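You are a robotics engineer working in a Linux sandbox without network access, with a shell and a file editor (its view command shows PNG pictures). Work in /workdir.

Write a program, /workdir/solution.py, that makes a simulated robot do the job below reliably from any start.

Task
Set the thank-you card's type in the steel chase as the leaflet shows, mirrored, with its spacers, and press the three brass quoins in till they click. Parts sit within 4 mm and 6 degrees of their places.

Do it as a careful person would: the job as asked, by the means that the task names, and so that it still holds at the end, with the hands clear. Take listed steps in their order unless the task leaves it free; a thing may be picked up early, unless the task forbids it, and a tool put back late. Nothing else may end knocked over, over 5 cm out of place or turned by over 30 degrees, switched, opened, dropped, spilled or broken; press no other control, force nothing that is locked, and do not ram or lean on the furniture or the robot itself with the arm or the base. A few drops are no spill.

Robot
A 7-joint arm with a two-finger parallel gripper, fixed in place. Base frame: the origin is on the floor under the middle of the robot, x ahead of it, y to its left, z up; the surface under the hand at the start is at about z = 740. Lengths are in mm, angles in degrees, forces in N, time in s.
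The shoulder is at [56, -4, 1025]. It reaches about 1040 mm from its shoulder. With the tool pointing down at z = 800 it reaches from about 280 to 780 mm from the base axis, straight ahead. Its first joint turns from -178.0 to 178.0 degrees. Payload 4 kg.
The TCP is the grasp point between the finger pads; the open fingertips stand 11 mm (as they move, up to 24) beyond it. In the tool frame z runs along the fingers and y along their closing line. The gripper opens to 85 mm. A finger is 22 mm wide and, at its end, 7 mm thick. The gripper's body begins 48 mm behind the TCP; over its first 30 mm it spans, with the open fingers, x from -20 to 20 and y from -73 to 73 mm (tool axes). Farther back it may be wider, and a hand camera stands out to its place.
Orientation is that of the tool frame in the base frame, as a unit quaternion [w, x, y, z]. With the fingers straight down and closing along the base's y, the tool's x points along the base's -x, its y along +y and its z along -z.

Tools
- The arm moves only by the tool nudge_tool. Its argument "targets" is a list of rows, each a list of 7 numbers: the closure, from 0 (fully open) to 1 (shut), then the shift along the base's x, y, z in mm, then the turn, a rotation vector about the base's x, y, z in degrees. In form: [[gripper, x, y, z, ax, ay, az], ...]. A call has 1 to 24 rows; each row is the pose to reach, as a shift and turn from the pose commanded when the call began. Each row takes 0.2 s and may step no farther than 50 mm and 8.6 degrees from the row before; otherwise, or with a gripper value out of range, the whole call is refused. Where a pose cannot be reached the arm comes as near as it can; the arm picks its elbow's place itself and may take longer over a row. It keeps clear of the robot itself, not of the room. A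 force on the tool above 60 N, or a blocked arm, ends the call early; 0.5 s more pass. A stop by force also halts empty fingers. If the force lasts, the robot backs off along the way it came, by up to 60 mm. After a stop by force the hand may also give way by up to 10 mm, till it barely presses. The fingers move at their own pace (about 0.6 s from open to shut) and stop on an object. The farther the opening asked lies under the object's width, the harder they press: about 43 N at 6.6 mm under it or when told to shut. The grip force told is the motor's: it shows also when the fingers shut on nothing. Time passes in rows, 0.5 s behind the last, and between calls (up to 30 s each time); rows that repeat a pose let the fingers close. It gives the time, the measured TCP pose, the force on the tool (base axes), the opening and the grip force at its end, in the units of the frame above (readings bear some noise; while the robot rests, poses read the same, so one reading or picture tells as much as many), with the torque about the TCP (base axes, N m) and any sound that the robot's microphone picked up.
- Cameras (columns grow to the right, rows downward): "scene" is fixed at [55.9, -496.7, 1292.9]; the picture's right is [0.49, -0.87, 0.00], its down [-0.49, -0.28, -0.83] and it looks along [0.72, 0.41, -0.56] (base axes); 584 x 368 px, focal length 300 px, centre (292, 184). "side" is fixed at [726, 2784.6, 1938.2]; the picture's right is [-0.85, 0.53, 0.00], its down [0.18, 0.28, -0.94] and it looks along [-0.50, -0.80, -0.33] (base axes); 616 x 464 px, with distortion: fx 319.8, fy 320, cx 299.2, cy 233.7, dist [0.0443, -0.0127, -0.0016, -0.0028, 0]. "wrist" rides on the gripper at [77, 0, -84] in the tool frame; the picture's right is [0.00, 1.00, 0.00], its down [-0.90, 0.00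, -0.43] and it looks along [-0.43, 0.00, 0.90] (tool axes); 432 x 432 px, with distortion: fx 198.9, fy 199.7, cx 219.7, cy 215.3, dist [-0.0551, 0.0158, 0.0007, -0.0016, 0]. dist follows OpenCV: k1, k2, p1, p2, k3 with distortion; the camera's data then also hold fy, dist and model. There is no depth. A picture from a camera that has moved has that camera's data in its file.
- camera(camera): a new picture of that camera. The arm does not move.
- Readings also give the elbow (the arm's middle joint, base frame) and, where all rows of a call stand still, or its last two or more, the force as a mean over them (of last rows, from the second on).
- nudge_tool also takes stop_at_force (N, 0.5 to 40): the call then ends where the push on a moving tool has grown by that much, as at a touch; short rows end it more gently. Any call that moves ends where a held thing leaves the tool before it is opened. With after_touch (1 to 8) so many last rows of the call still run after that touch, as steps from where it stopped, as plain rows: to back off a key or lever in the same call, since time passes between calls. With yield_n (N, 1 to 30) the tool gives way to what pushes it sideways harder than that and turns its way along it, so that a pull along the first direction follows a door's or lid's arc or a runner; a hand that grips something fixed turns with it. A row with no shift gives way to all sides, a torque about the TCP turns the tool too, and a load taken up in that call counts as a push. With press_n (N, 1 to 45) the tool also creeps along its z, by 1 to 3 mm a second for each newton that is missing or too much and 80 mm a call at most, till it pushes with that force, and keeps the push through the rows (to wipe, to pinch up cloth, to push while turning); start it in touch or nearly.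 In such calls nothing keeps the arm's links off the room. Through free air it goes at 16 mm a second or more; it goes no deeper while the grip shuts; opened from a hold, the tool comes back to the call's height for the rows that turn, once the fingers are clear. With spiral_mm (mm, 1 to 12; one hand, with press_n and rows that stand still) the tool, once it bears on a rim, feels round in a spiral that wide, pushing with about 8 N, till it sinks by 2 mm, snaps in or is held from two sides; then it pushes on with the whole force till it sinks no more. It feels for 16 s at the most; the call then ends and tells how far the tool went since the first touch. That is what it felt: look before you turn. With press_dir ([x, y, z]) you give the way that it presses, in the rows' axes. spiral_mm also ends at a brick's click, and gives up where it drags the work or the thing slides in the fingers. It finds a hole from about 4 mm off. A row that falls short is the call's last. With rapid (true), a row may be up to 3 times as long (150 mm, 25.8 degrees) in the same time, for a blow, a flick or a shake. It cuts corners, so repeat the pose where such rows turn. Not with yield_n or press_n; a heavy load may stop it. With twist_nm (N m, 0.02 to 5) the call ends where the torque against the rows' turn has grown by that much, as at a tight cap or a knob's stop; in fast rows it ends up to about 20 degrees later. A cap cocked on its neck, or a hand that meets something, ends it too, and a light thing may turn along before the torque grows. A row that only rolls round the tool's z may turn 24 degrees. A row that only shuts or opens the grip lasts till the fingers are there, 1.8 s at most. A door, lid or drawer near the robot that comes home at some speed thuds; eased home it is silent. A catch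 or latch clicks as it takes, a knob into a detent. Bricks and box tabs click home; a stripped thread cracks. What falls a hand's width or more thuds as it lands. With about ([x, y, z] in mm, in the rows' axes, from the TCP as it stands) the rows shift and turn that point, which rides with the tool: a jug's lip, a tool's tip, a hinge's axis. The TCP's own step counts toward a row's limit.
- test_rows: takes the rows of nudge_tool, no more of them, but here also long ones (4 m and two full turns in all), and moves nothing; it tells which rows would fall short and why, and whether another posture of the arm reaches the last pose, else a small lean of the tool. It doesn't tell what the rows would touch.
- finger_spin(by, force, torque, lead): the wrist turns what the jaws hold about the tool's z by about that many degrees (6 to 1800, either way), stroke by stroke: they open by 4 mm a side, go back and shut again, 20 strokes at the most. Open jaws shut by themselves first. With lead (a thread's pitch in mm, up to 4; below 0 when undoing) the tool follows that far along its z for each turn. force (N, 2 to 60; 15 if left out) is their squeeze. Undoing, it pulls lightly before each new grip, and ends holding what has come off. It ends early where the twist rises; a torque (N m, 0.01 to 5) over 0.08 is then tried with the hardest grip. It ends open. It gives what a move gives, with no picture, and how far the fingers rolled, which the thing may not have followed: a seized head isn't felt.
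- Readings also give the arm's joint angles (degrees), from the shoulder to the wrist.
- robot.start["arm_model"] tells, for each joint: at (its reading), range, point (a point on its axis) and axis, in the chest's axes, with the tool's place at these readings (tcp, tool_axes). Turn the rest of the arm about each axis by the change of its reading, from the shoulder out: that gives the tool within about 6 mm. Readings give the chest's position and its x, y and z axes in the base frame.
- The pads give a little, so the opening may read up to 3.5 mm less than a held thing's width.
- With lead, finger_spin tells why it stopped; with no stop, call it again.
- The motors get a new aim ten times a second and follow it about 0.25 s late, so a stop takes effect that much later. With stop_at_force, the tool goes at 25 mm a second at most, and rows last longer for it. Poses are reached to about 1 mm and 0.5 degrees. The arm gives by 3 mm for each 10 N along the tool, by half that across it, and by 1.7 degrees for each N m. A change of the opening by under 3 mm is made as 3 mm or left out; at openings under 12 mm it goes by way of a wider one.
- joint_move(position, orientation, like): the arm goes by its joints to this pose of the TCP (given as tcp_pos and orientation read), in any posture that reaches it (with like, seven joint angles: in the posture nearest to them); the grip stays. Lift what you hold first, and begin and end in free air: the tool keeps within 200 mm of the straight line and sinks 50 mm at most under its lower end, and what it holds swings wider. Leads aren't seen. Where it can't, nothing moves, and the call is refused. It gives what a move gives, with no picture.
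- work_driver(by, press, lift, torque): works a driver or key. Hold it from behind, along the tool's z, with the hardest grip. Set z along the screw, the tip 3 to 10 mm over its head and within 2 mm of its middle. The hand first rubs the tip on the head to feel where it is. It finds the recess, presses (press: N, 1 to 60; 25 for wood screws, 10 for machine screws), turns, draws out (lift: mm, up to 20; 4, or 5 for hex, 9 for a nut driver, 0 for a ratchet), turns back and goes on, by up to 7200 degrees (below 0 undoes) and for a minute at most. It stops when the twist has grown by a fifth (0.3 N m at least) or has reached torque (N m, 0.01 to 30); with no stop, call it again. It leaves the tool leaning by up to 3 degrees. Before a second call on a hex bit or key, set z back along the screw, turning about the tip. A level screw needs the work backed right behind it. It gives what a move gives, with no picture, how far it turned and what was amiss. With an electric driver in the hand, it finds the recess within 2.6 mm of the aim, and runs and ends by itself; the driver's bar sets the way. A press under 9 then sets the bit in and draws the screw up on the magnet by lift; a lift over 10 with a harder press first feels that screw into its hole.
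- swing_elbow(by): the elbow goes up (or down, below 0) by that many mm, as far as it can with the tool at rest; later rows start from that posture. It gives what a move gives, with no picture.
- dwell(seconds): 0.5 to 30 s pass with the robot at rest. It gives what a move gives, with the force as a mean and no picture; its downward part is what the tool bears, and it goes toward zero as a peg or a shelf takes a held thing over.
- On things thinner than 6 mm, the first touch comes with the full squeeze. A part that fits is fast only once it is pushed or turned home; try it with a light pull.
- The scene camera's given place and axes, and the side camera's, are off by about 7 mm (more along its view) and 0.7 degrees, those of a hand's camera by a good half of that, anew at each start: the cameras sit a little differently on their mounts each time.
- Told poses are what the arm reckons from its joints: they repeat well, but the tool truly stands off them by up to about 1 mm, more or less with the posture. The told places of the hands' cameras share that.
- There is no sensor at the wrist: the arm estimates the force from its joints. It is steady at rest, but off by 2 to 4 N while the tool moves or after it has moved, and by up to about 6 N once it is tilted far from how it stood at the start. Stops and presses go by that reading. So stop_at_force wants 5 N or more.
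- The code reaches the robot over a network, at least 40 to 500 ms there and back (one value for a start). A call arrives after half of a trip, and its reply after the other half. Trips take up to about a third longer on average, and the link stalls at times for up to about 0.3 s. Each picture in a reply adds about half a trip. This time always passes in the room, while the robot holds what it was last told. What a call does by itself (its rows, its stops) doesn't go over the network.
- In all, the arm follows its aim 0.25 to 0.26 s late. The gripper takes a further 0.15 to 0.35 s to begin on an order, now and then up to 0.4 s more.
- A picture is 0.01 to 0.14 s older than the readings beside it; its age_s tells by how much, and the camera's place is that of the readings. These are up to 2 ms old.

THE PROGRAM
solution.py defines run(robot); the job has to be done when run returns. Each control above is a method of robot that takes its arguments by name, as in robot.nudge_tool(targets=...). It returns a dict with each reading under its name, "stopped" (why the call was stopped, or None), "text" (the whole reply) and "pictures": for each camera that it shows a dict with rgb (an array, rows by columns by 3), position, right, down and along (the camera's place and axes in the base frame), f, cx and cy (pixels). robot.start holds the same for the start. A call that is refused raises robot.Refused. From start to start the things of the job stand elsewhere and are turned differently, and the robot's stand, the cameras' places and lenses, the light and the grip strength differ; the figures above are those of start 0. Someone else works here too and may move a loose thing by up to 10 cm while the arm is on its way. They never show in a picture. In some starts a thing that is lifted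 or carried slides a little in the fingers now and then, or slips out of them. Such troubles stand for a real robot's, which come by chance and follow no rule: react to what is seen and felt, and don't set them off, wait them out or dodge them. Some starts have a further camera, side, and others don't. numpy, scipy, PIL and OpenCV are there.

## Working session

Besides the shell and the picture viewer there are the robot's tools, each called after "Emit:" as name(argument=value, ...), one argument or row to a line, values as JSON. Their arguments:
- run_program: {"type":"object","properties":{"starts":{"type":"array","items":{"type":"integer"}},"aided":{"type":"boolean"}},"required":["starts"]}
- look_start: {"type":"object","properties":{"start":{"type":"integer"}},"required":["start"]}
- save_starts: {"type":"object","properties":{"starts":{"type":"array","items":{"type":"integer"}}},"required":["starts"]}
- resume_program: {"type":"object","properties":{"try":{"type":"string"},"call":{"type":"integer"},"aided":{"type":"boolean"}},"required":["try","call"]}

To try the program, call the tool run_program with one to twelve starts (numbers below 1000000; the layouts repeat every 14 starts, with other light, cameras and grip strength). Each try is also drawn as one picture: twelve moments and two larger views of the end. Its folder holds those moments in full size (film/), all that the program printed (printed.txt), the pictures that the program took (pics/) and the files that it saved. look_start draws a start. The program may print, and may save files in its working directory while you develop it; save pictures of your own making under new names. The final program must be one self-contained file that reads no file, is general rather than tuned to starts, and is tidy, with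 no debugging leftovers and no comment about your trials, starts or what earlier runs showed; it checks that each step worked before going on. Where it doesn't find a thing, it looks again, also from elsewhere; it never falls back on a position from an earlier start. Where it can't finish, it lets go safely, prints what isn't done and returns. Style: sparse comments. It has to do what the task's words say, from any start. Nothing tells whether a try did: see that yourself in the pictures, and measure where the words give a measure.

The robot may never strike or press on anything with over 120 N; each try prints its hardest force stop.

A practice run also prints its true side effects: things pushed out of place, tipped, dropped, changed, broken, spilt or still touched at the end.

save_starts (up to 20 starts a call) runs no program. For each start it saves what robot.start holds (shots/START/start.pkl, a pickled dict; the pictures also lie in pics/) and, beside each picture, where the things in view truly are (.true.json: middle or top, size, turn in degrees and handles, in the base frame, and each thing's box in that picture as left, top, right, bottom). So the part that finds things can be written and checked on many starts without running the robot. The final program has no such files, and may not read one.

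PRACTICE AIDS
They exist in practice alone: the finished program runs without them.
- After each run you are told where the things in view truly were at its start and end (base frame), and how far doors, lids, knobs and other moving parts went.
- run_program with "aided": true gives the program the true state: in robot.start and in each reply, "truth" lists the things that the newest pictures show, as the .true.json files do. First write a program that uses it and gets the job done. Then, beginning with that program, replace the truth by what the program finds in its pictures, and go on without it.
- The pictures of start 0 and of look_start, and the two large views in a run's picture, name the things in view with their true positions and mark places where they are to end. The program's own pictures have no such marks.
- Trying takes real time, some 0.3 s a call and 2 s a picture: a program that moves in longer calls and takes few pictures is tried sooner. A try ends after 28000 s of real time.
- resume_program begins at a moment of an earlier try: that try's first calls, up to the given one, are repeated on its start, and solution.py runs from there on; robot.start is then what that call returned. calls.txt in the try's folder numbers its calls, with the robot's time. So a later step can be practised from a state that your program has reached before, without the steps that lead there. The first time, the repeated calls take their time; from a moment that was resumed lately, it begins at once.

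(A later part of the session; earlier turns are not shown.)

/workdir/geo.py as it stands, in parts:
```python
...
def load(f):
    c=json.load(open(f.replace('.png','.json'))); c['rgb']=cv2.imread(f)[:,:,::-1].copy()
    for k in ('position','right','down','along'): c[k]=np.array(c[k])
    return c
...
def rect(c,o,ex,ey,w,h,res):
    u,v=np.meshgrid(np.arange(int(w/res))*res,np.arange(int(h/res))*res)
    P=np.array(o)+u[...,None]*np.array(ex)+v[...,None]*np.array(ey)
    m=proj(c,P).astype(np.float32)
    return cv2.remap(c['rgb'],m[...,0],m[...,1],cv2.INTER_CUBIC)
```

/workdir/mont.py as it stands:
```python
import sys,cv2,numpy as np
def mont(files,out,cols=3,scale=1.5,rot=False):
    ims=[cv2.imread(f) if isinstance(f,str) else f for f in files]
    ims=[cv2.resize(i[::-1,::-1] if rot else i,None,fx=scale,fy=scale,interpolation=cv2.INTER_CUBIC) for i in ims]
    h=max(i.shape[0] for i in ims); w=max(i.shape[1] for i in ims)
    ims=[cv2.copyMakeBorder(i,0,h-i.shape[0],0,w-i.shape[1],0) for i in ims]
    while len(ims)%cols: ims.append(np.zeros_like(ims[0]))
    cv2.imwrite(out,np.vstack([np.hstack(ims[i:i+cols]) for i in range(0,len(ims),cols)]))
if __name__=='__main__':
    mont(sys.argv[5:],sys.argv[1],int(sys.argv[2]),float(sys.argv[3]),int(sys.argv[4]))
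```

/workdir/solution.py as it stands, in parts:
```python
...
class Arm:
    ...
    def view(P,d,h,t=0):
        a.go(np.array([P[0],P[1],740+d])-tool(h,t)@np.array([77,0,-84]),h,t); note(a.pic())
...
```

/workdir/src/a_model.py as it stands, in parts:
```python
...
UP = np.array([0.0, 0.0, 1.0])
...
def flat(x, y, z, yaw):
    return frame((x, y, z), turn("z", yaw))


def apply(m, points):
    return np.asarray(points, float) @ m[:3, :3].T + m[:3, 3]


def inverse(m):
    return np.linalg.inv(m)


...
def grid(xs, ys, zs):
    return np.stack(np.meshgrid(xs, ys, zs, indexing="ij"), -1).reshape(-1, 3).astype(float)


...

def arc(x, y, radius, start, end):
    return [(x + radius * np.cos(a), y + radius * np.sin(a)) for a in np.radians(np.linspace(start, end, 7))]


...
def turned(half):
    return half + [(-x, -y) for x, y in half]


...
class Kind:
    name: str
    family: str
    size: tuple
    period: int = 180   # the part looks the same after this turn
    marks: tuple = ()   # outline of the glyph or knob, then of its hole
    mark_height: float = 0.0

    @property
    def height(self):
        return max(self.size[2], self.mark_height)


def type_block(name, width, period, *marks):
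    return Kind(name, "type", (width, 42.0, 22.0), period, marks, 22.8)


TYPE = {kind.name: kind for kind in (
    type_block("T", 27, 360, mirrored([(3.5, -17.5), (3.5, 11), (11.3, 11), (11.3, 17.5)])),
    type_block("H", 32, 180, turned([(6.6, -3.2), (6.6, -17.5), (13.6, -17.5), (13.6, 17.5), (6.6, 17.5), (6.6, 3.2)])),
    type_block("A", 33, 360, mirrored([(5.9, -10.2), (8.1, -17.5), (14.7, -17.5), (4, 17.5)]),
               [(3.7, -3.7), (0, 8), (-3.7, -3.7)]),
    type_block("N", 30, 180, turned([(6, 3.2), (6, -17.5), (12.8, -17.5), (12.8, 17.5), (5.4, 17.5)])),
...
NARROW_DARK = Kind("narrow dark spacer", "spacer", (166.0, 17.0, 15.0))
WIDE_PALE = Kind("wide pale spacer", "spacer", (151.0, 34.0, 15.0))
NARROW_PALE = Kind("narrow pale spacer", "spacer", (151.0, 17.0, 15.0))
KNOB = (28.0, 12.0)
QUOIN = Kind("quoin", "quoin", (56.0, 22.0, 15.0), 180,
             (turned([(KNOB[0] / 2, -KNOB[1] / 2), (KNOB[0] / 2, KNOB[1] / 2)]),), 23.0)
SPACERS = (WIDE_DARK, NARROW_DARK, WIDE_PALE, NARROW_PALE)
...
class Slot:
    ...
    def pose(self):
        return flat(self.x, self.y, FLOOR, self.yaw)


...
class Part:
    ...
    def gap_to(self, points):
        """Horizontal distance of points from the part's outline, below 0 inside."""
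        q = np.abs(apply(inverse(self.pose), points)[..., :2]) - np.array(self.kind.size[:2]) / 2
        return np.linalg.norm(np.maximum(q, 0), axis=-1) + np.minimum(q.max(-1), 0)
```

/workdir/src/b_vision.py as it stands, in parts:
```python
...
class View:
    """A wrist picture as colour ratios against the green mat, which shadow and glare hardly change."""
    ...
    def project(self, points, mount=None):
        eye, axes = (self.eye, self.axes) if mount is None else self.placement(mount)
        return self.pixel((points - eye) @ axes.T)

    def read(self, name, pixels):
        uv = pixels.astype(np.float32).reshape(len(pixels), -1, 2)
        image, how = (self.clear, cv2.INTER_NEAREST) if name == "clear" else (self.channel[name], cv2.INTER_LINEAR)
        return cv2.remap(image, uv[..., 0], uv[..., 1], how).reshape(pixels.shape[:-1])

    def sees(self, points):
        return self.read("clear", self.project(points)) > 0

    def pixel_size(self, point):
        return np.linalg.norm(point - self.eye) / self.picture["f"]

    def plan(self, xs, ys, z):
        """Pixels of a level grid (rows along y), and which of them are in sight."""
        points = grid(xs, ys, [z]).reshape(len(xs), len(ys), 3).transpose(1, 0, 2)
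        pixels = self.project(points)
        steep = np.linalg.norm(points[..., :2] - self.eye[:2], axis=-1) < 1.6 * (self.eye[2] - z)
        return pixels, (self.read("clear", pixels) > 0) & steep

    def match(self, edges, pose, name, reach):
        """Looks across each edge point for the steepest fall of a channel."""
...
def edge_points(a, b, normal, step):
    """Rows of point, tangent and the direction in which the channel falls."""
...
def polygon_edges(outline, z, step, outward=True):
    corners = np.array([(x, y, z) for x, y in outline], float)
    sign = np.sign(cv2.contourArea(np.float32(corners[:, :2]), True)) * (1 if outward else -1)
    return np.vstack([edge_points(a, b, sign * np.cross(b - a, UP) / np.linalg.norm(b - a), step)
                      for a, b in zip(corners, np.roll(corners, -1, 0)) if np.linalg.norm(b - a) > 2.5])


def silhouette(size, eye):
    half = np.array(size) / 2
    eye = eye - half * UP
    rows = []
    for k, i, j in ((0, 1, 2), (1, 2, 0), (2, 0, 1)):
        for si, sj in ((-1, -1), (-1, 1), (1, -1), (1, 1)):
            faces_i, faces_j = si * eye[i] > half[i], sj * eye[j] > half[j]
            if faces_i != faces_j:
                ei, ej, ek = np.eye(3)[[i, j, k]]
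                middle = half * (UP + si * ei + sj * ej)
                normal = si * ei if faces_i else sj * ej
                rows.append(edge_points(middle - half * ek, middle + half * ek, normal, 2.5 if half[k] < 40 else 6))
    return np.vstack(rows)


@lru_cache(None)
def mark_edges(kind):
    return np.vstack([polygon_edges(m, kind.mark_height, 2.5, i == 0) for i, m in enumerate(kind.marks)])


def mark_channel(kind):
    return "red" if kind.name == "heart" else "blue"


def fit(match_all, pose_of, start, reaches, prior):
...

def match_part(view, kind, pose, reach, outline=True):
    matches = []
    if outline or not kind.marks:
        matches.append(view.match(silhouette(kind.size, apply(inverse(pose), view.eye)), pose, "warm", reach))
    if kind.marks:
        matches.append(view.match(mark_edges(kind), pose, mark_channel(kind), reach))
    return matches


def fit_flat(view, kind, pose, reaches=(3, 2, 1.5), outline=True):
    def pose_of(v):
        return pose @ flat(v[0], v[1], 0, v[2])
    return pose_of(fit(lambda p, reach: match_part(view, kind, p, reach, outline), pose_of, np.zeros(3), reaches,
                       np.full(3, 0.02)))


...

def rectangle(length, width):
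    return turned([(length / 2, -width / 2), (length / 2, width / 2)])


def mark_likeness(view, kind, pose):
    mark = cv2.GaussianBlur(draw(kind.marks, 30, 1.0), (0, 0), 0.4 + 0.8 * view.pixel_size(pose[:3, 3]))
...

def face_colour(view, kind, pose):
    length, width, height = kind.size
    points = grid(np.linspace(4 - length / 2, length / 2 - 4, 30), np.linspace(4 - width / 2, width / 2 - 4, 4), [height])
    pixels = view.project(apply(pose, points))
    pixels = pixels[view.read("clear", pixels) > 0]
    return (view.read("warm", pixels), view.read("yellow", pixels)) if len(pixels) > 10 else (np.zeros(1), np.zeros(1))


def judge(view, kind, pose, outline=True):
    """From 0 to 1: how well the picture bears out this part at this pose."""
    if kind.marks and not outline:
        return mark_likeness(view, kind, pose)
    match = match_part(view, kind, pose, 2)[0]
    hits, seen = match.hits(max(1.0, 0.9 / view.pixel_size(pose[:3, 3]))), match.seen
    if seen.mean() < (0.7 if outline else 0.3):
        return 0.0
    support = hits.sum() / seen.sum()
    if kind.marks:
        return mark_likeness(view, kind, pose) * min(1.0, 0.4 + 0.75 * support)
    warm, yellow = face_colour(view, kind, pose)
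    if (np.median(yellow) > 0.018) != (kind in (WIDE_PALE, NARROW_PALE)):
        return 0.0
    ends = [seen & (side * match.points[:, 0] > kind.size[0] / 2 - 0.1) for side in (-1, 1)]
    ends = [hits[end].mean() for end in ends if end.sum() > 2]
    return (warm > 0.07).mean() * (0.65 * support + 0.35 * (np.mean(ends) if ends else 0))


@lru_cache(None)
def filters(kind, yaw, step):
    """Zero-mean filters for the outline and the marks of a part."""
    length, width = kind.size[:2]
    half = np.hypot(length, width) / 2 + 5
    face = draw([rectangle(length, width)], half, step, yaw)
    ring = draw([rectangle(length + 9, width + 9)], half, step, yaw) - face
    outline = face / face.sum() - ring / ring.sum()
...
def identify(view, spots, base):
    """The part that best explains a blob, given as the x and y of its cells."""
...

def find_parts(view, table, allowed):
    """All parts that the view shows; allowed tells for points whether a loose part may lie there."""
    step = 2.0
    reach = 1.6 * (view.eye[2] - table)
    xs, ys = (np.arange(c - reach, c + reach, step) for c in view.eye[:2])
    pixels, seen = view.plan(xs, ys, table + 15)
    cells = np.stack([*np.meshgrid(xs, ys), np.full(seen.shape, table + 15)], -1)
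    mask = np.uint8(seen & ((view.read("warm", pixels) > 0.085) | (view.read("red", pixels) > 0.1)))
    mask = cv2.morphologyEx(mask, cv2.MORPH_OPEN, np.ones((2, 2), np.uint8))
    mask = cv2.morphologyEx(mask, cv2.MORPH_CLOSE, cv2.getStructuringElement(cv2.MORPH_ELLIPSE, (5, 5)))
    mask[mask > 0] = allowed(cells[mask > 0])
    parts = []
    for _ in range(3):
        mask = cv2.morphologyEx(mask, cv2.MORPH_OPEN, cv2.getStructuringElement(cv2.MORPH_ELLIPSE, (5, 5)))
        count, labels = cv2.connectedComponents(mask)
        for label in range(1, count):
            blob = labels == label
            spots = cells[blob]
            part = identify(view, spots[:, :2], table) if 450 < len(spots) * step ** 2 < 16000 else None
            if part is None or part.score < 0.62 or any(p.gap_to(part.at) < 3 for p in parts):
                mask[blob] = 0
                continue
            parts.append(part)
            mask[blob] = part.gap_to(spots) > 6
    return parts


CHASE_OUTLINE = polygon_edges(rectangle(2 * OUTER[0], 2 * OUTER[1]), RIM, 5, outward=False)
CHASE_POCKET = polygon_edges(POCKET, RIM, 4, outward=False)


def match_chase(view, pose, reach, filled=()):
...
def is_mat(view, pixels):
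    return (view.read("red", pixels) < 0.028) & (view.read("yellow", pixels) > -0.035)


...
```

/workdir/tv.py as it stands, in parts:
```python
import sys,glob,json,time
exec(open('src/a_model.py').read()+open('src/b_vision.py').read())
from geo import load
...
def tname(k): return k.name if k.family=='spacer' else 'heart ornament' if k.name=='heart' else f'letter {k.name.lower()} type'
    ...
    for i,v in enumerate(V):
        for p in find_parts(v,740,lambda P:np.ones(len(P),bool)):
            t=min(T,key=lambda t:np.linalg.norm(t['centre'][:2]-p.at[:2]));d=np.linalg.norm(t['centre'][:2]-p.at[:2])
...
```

View /workdir/v/a.png

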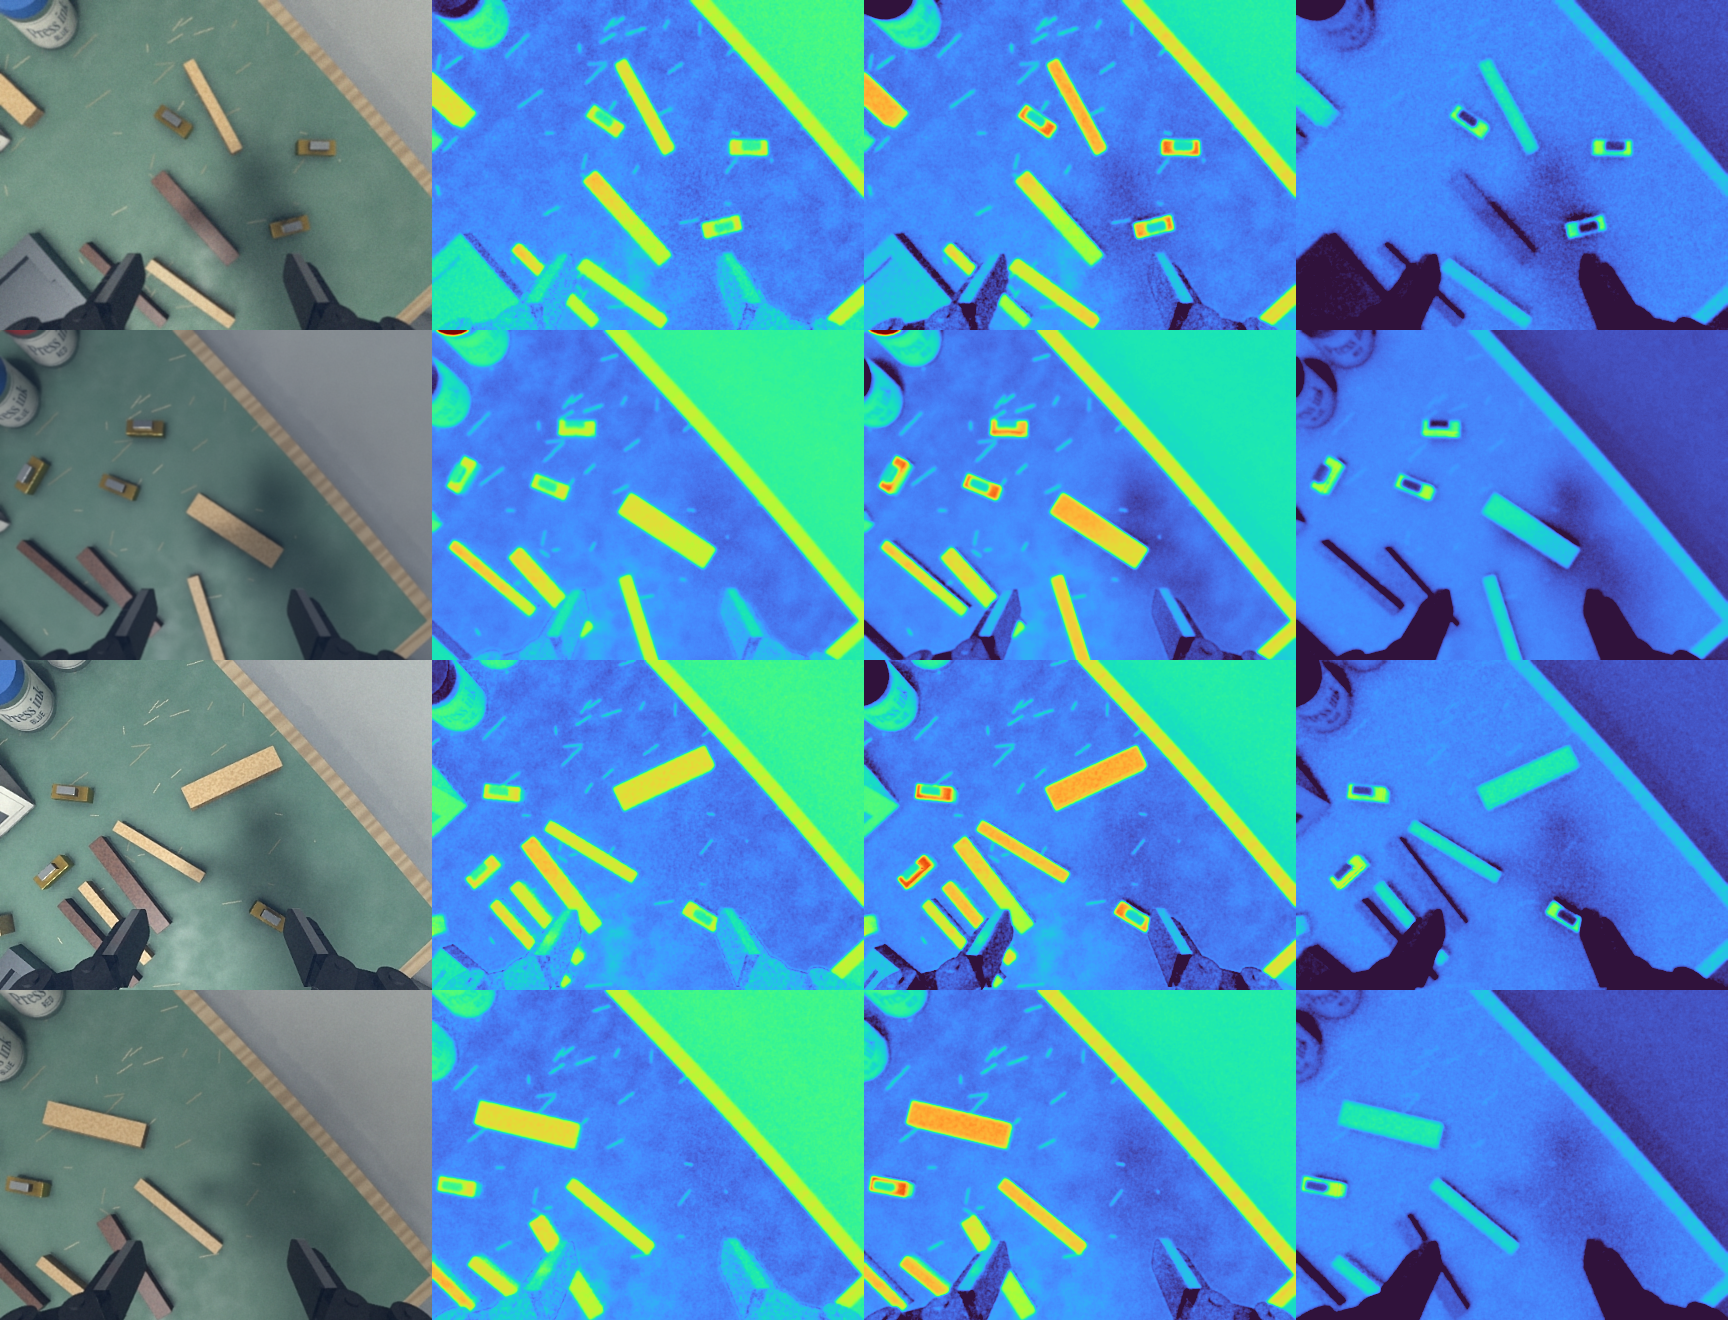

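```bash
cd /workdir && python3 - <<'E'
import pickle,numpy as np
for s in (0,5,9):
    S=pickle.load(open(f'shots/{s}/start.pkl','rb'))
    if s==0: print(S.keys()); print(S['arm_model']); print(S['text'][:900])
    print(S['chest position'],S['tcp_pos'],S['joint angles'],S['arm_model']['joints'][1] if 'joints' in S['arm_model'] else '')
E
python3 - <<'E'
import cv2,numpy as np,sys
sys.path.insert(0,'/workdir')
from geo import *
from mont import mont
ims=[]
for s in range(14):
    c=load(f'/workdir/shots/{s}/pics/000_scene.png')
    im=rect(c,[1100,650,748],[0,-1,0],[-1,0,0],1500,900,3.3)[:,:,::-1].copy()
    cv2.ellipse(im,(int(650/3.3),int(1040/3.3)),(int(715/3.3),)*2,0,0,360,(0,0,255),1)
    cv2.putText(im,str(s),(5,20),0,0.7,(0,255,255),2)
    ims.append(im)
mont(ims,'/workdir/v/a.png',4,1)
E
```

```text
dict_keys(['stopped', 'text', 'time', 'tcp_pos', 'orientation', 'wrist_force', 'ft_torque', 'width', 'grip_force', 'joint angles', 'elbow', 'chest position', 'chest axes', 'pictures', 'arm_model'])
{'at': [-42.87, 38.85, -91.89, 84.65, 39.02, 95.31, 134.67], 'range': [[-175.0, 175.0], [-126.0, 126.0], [-175.0, 175.0], [2.0, 145.0], [-175.0, 175.0], [-117.0, 117.0], [-175.0, 175.0]], 'point': [[60.0, 0.0, -128.4], [56.3, -3.9, 0.0], [148.7, -98.4, 163.8], [241.7, -185.0, 331.7], [384.0, -34.4, 355.1], [458.2, 40.6, 365.0], [458.1, 40.9, 197.5]], 'axis': [[0.0, 0.0, 1.0], [0.6803, 0.7329, 0.0], [-0.4598, 0.4268, -0.7788], [-0.593, 0.5053, 0.627], [-0.7011, -0.707, -0.0933], [-0.7101, 0.7041, 0.0001], [-0.0005, -0.0006, 1.0]], 'slides': [False, False, False, False, False, False, False], 'tcp': [458.2, 41.0, 55.5], 'tool_axes': [[-1.0, 0.0017, -0.0005], [0.0017, 1.0, 0.0006], [0.0005, 0.0006, -1.0]]}
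time: 0.0
tcp_pos: [458.2, 40.9, 1080.4]
orientation: [0.0, 0.001, 1.0, 0.0]
wrist_force: [0.0, 0.0, 0.0]
ft_torque: [0.0, 0.0, 0.0]
width: 85.1
grip_force: 0.0
joint angles: [-42.9, 38.9, -91.9, 84.6, 39.0, 95.3, 134.7]
elbow: [241.9, -184.9, 1356.1]
chest position: [-0.1, 0.0, 1024.8]
chest axes: [[1.0, -0.0004, 0.0], [0.0004, 1.0, 0.0], [0.0, 0.0, 1.0]]
[-0.1, 0.0, 1024.8] [458.2, 40.9, 1080.4] [-42.9, 38.9, -91.9, 84.6, 39.0, 95.3, 134.7] 
[-0.0, 0.1, 1024.7] [488.7, -238.1, 1032.4] [-7.8, 27.7, 35.4, 76.7, -15.9, 80.4, -137.4] 
[0.0, -0.1, 1024.9] [457.2, -53.1, 1079.1] [119.6, -42.3, 80.2, 88.0, 42.1, 98.0, 144.5] 
```

View /workdir/v/a.png

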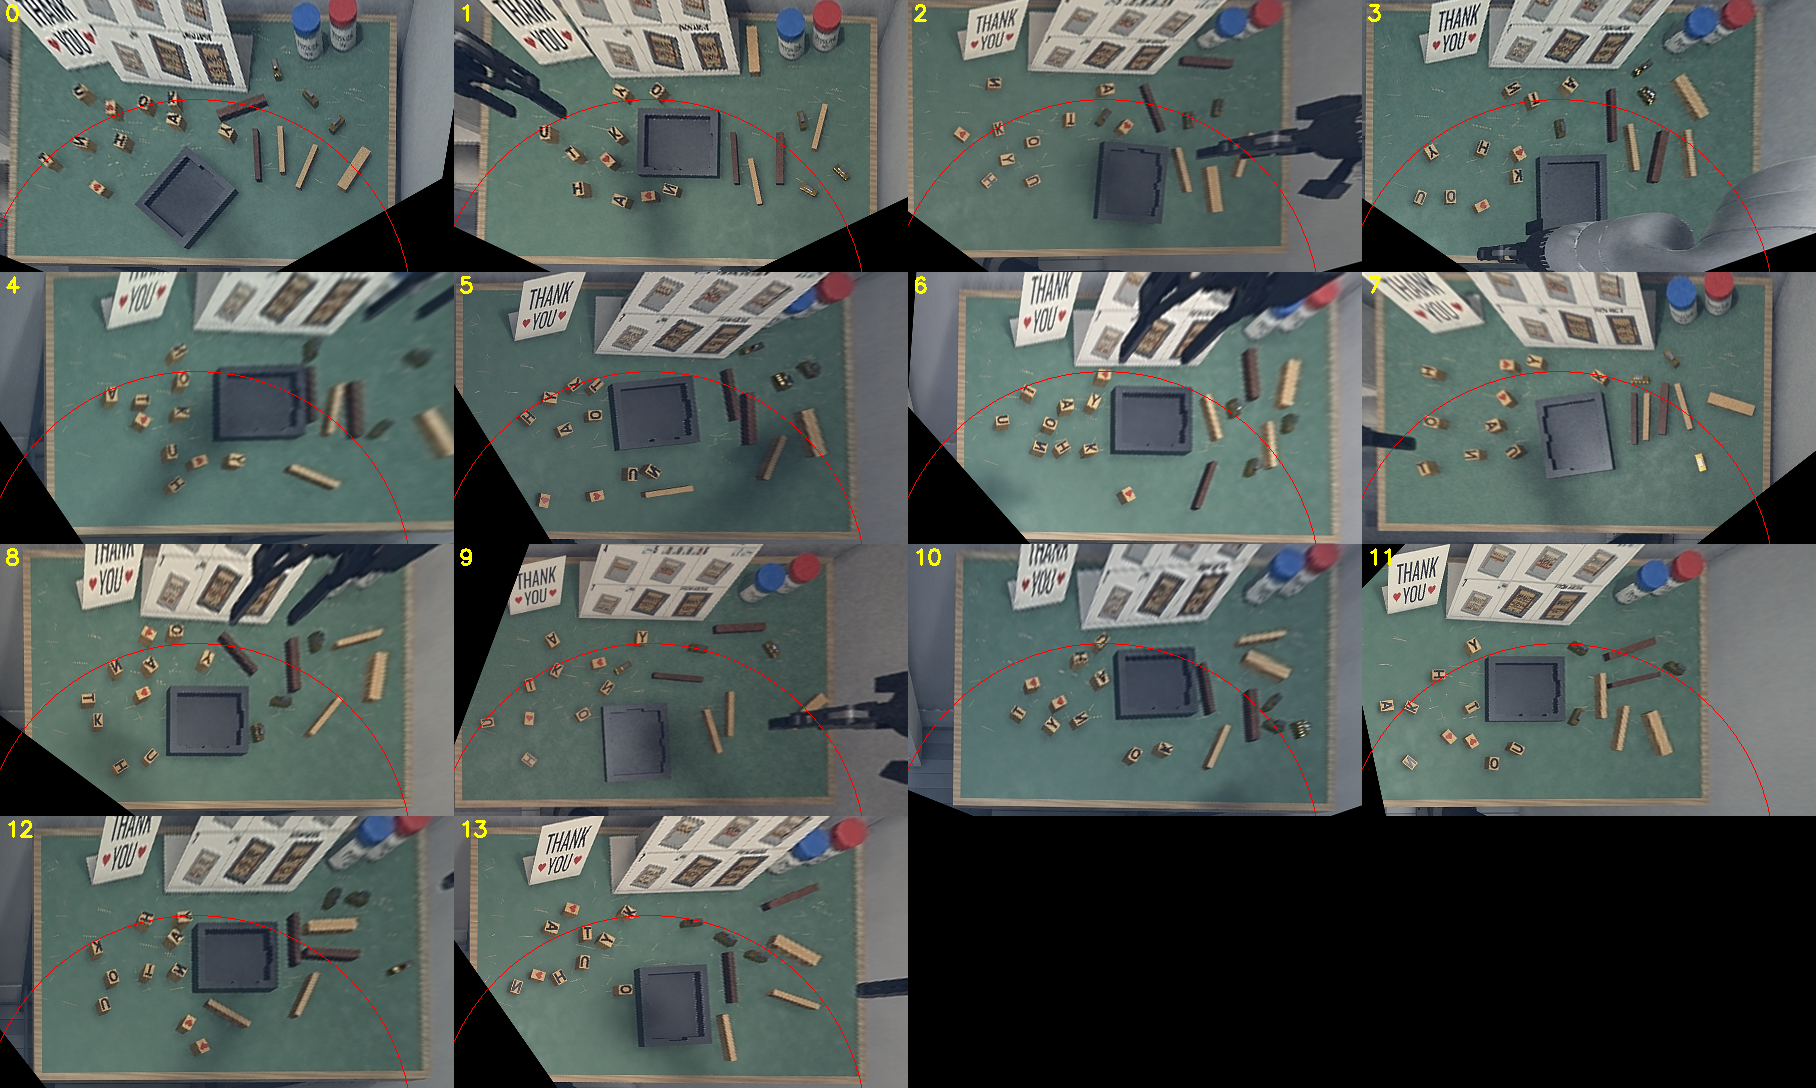

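```bash
cd /workdir && python3 - <<'E'
s=open('src/b_vision.py').read()
a=s.index('def silhouette(size, eye):'); b=s.index('@lru_cache(None)\ndef mark_edges')
s=s[:a]+'''@lru_cache(None)
def face_edges(kind):
    length, width, height = kind.size
    corners = np.array([(x, y, height) for x, y in rectangle(length, width)])
    return np.vstack([edge_points(a, b, np.cross(b - a, UP) / np.linalg.norm(b - a), 2 + np.linalg.norm(b - a) / 50)
                      for a, b in zip(corners, np.roll(corners, -1, 0))])


'''+s[b:]
a=s.index('def match_part('); b=s.index('def fit_flat(')
s=s[:a]+'''def match_face(view, kind, pose, reach):
    """The top face against what lies beyond it, and against its own darker sides where those show."""
    edges = face_edges(kind)
    to_eye = apply(inverse(pose), view.eye) - edges[:, :3]
    side_pixels = kind.size[2] * (to_eye * edges[:, 6:]).sum(1) * view.picture["f"] / (to_eye ** 2).sum(1)
    sides = (side_pixels > 1.5) & (kind is not QUOIN)
    colour = "yellow" if kind.pale else "warm"
    return [view.match(edges[k], pose, name, reach) for k, name in ((~sides, colour), (sides, "light")) if k.any()]


def match_part(view, kind, pose, reach, outline=True):
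    matches = match_face(view, kind, pose, reach) if outline or kind.family != "type" else []
    return matches + ([view.match(mark_edges(kind), pose, mark_channel(kind), reach)] if kind.marks else [])


'''+s[b:]
a=s.index('def judge('); b=s.index('@lru_cache(None)\ndef filters')
s=s[:a]+'''def judge(view, kind, pose, outline=True):
    """From 0 to 1: how well the picture bears out this part at this pose."""
    if kind.marks and not outline:
        return mark_likeness(view, kind, pose)
    matches = match_face(view, kind, pose, 2)
    tolerance = max(1.0, 0.9 / view.pixel_size(pose[:3, 3]))
    hits, seen, x = (np.concatenate(c) for c in zip(*[(m.hits(tolerance), m.seen, m.points[:, 0]) for m in matches]))
    if seen.mean() < (0.7 if outline else 0.3):
        return 0.0
    support = hits.sum() / seen.sum()
    if kind.marks:
        return mark_likeness(view, kind, pose) * min(1.0, 0.4 + 0.75 * support)
    ends = [seen & (side * x > kind.size[0] / 2 - 0.1) for side in (-1, 1)]
    ends = [hits[end].mean() for end in ends if end.sum() > 2]
    return wood_share(view, kind, pose) * (0.65 * support + 0.35 * (np.mean(ends) if ends else 0))


def amid_mat(view, part):
    length, width, _ = part.kind.size
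    ring = polygon_edges(rectangle(length + 16, width + 16), 0, 5)[:, :3]
    pixels = np.array([view.project(apply(part.pose, ring + z * UP)) for z in (0, part.kind.height)])
    seen = (view.read("clear", pixels) > 0).all(0)
    return seen.any() and is_mat(view, pixels).any(0)[seen].mean() > 0.55


'''+s[b:]
a=s.index('def face_colour('); b=s.index('def judge(')
s=s[:a]+'''def wood_share(view, kind, pose):
    """How much of a spacer's face has its colour."""
    length, width, height = kind.size
    points = grid(np.linspace(4 - length / 2, length / 2 - 4, 30), np.linspace(4 - width / 2, width / 2 - 4, 4), [height])
    pixels = view.project(apply(pose, points))
    pixels = pixels[view.read("clear", pixels) > 0]
    if len(pixels) < 20 or (np.median(view.read("yellow", pixels)) > 0.018) != kind.pale:
        return 0.0
    return float((view.read("warm", pixels) > 0.07).mean())


'''+s[b:]
a=s.index('def find_parts('); b=s.index('CHASE_OUTLINE =')
s=s[:a]+'''def find_parts(view, table, allowed):
    """The parts that a view shows, and the middles of the blobs that it leaves unexplained."""
    step = 2.0
    reach = 1.6 * (view.eye[2] - table)
    xs, ys = (np.arange(c - reach, c + reach, step) for c in view.eye[:2])
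    pixels, seen = view.plan(xs, ys, table + 15)
    cells = np.stack([*np.meshgrid(xs, ys), np.full(seen.shape, table + 15)], -1)
    mask = np.uint8(seen & ((view.read("warm", pixels) > 0.085) | (view.read("red", pixels) > 0.1)))
    disc = cv2.getStructuringElement(cv2.MORPH_ELLIPSE, (5, 5))
    mask = cv2.morphologyEx(cv2.morphologyEx(mask, cv2.MORPH_OPEN, np.ones((2, 2), np.uint8)), cv2.MORPH_CLOSE, disc)
    mask[mask > 0] = allowed(cells[mask > 0])
    parts, unexplained = [], []
    for _ in range(3):
        mask = cv2.morphologyEx(mask, cv2.MORPH_OPEN, disc)
        count, labels = cv2.connectedComponents(mask)
        for label in range(1, count):
            blob = labels == label
            spots = cells[blob]
            mask[blob] = 0
            if not 400 < len(spots) * step ** 2 < 20000:
                continue
            part = identify(view, spots[:, :2], table)
            if part.score > 0.7 and amid_mat(view, part) and all(p.gap_to(part.at) > 3 for p in parts):
                parts.append(part)
                mask[blob] = part.gap_to(spots) > 6
            elif not parts or min(p.gap_to(spots.mean(0)) for p in parts) > 15:
                unexplained.append(spots.mean(0))
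    return parts, unexplained


'''+s[b:]
open('src/b_vision.py','w').write(s)
s=open('src/a_model.py').read()
s=s.replace('''    mark_height: float = 0.0

''','''    mark_height: float = 0.0
    pale: bool = False

''')
s=s.replace('period, marks, 22.8)','period, marks, 22.8, True)').replace('(151.0, 34.0, 15.0))','(151.0, 34.0, 15.0), pale=True)').replace('(151.0, 17.0, 15.0))','(151.0, 17.0, 15.0), pale=True)')
s=s.replace('''def arc(x, y''','''def rectangle(length, width):
    return turned([(length / 2, -width / 2), (length / 2, width / 2)])


def arc(x, y''')
s=s.replace('''QUOIN = Kind("quoin", "quoin", (56.0, 22.0, 15.0), 180,
             (turned([(KNOB[0] / 2, -KNOB[1] / 2), (KNOB[0] / 2, KNOB[1] / 2)]),), 23.0)''','''QUOIN = Kind("quoin", "quoin", (56.0, 22.0, 15.0), 180, (rectangle(*KNOB),), 23.0)''')
open('src/a_model.py','w').write(s)
s=open('src/b_vision.py').read()
s=s.replace('''def rectangle(length, width):
    return turned([(length / 2, -width / 2), (length / 2, width / 2)])


''','')
open('src/b_vision.py','w').write(s)
s=open('tv.py').read()
s=s.replace("find_parts(v,740,lambda P:np.ones(len(P),bool)):","find_parts(v,740,lambda P:np.ones(len(P),bool))[0]:").replace("d>3 or","d>4.5 or")
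open('tv.py','w').write(s)
E
python3 tv.py 1 2 3 4 > /tmp/o1 & python3 tv.py 5 6 7 > /tmp/o2; wait; cat /tmp/o1 /tmp/o2 | grep -v chase
```

```text
   BAD 4 narrow pale spacer [ 937.1  -344.81  740.  ] 0.72 411 wide pale spacer 8.8 -0.3
   missing ['narrow dark spacer', 'wide pale spacer', 'letter h type', 'letter n type', 'narrow pale spacer', 'letter y type', 'heart ornament', 'narrow pale spacer'] quoins []
   min best 0.75 min n 1 [0.19 0.63 1.11 0.11 0.28 1.67 0.73 0.89 0.99] s/view 1.39
   BAD 10 narrow pale spacer [ 450.42 -362.7   740.  ] 0.71 382 wide pale spacer 8.3 1.5
   missing ['heart ornament', 'narrow pale spacer'] quoins [((18, -10), array([0.71])), ((17, 0), array([0.72]))]
   min best 0.7 min n 1 [0.23 0.82 1.91 0.04 0.41 1.77 0.72 0.95 0.99] s/view 1.48
   BAD 0 K [511.16 161.7  740.  ] 0.72 303 letter k type 1.3 4.1
   BAD 10 K [511.07 161.17 740.  ] 0.85 323 letter k type 1.1 3.6
   missing ['wide dark spacer', 'letter h type', 'letter n type', 'narrow pale spacer', 'letter u type', 'narrow pale spacer'] quoins [((17, 0), array([0.81])), ((19, -7), array([0.76]))]
   min best 0.72 min n 1 [0.79 1.18 1.92 0.09 0.43 2.28 0.71 0.92 0.99] s/view 1.01
   missing ['narrow dark spacer', 'letter h type', 'letter n type', 'narrow pale spacer', 'heart ornament', 'heart ornament'] quoins [((20, -8), array([0.78, 0.72, 0.74])), ((19, -16), array([0.71]))]
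   min best 0.71 min n 1 [0.39 1.25 2.82 0.02 0.46 1.7  0.72 0.91 0.99] s/view 1.08
   BAD 10 K [724.86 271.89 740.  ] 0.79 378 letter k type 1.9 3.4
   missing ['wide dark spacer', 'wide pale spacer', 'letter t type', 'heart ornament'] quoins [((18, -10), array([0.85]))]
   min best 0.7 min n 1 [0.53 1.26 2.26 0.06 0.41 1.63 0.72 0.92 0.99] s/view 1.43
   missing ['wide pale spacer', 'letter a type', 'letter n type', 'letter k type', 'narrow pale spacer', 'narrow pale spacer'] quoins [((16, -15), array([0.81])), ((12, -12), array([0.85])), ((17, -11), array([0.88]))]
   min best 0.71 min n 1 [0.25 1.16 1.92 0.12 0.48 2.13 0.72 0.84 1.  ] s/view 1.58
   BAD 1 O [495.02 131.63 740.  ] 0.71 420 letter u type 2.8 1.2
   BAD 4 narrow pale spacer [ 650.79 -413.41  740.  ] 0.83 398 narrow pale spacer 5.0 0.6
   BAD 4 narrow dark spacer [ 641.72 -351.11  740.  ] 0.72 364 wide dark spacer 5.8 0.7
   missing ['narrow dark spacer', 'narrow pale spacer', 'heart ornament', 'narrow pale spacer'] quoins [((18, -7), array([0.75]))]
   min best 0.72 min n 1 [0.54 1.47 3.05 0.22 0.77 2.09 0.71 0.92 0.99] s/view 1.0
```

```bash
cd /workdir && cat > td.py <<'E'
import sys,glob,json,time
exec(open('src/a_model.py').read()+open('src/b_vision.py').read())
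from geo import load
from tv import tname
from mont import mont
np.set_printoptions(precision=2,suppress=True,linewidth=200)
K={tname(k):k for k in (*TYPE.values(),*SPACERS)}
ims=[]
for st in (1,4,6):
    m=np.load(f'runs/007_start{st}/m.npy')
    V=[View(load(f),85,m) for f in sorted(glob.glob(f'runs/007_start{st}/pics/*wrist.png'))[1:9]]
    T=json.load(open(f'runs/007_start{st}/truth.json'))
    for t in T[1:]:
        k=K[t['name']];p0=flat(*t['centre'][:2],740,t['yaw'])
        vs=[v for v in V if v.sees(apply(p0,face_edges(k)[:,:3])).mean()>0.95]
        if not vs: print(st,t['name'],'never fully seen');continue
        v=min(vs,key=lambda v:np.linalg.norm(v.eye-p0[:3,3]))
        p=fit_flat(v,k,p0);M=match_part(v,k,p,2)
        sc=judge(v,k,p)
        if sc<0.8 or not amid_mat(v,Part(k,p)):
            print(st,t['name'],round(sc,2),[f'{mm.hits(1).sum()}/{mm.found.sum()}/{mm.seen.sum()}' for mm in M],round(mark_likeness(v,k,p) if k.marks else wood_share(v,k,p),2),amid_mat(v,Part(k,p)),round(np.linalg.norm(v.eye-p0[:3,3])))
            u=v.project(p[:3,3]+[0,0,12]).round().astype(int);R=25 if k.marks else 60;S=300/(2*R+1)
            im=cv2.getRectSubPix(v.picture['rgb'][:,:,::-1].copy(),(2*R+1,2*R+1),(float(u[0]),float(u[1])));im=cv2.resize(im,(300,300),interpolation=cv2.INTER_CUBIC)
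            for mm in M:
                for w,f in zip(mm.pixels,mm.hits(1)): cv2.circle(im,tuple(np.int32(((w-u+R+.5)*S).round())),1,(0,255,0) if f else (0,0,255),-1)
            ims.append(im)
mont(ims[:20],'v/a.png',5,1)
E
python3 td.py
```

```text
1 narrow dark spacer never fully seen
1 wide pale spacer never fully seen
1 letter t type 0.64 ['13/26/38', '10/10/10', '21/42/42'] 0.84 True 333
1 letter h type 0.69 ['9/21/38', '14/14/14', '47/63/64'] 0.94 True 309
1 letter a type 0.69 ['10/30/40', '12/12/12', '45/47/53'] 0.96 True 308
1 letter n type 0.58 ['4/15/39', '11/11/11', '36/60/68'] 0.93 True 306
1 letter k type 0.64 ['8/11/38', '10/10/10', '34/46/58'] 0.94 True 319
1 narrow pale spacer 0.52 ['30/62/67', '7/7/7'] 1.0 True 361
1 letter y type 0.69 ['11/33/36', '14/16/16', '22/39/44'] 0.9 True 317
1 letter o type 0.65 ['7/27/36', '14/14/14', '27/48/48'] 0.91 True 336
1 heart ornament 0.63 ['5/15/39', '11/11/11', '21/22/22'] 0.99 True 326
1 narrow pale spacer 0.72 ['30/48/50', '24/24/24'] 1.0 True 340
4 narrow dark spacer never fully seen
4 letter t type never fully seen
4 letter h type 0.7 ['11/23/38', '14/14/14', '37/62/64'] 0.92 True 317
4 letter n type 0.63 ['14/33/39', '11/11/11', '30/66/68'] 0.81 True 316
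4 letter k type 0.69 ['10/20/34', '14/14/14', '26/54/58'] 0.89 True 330
4 narrow pale spacer 0.59 ['20/24/44', '30/30/30'] 1.0 True 313
4 letter y type 0.63 ['6/38/40', '12/12/12', '38/40/44'] 0.96 True 309
4 letter o type 0.66 ['4/26/36', '14/14/14', '48/48/48'] 0.98 True 314
4 letter u type 0.48 ['7/36/50', '40/53/54'] 0.96 True 302
4 narrow pale spacer 0.72 ['35/38/44', '30/30/30'] 1.0 True 316
6 wide pale spacer 0.56 ['6/24/39', '42/42/42'] 1.0 True 386
6 letter h type 0.63 ['4/17/38', '14/14/14', '22/64/64'] 0.95 True 305
6 letter a type 0.71 ['11/11/38', '14/14/14', '38/44/53'] 0.94 True 305
6 letter n type 0.6 ['11/13/39', '11/11/11', '32/66/68'] 0.82 True 319
6 letter k type 0.57 ['6/13/38', '10/10/10', '26/48/58'] 0.88 True 311
6 narrow pale spacer 0.26 ['0/0/44', '30/30/30'] 1.0 True 328
6 letter y type never fully seen
6 letter o type 0.7 ['7/27/36', '14/14/14', '48/48/48'] 0.97 True 324
6 letter u type 0.71 ['0/0/25', '25/25/25', '32/54/54'] 0.91 True 372
6 narrow pale spacer 0.67 ['32/34/44', '30/30/30'] 1.0 True 312
```

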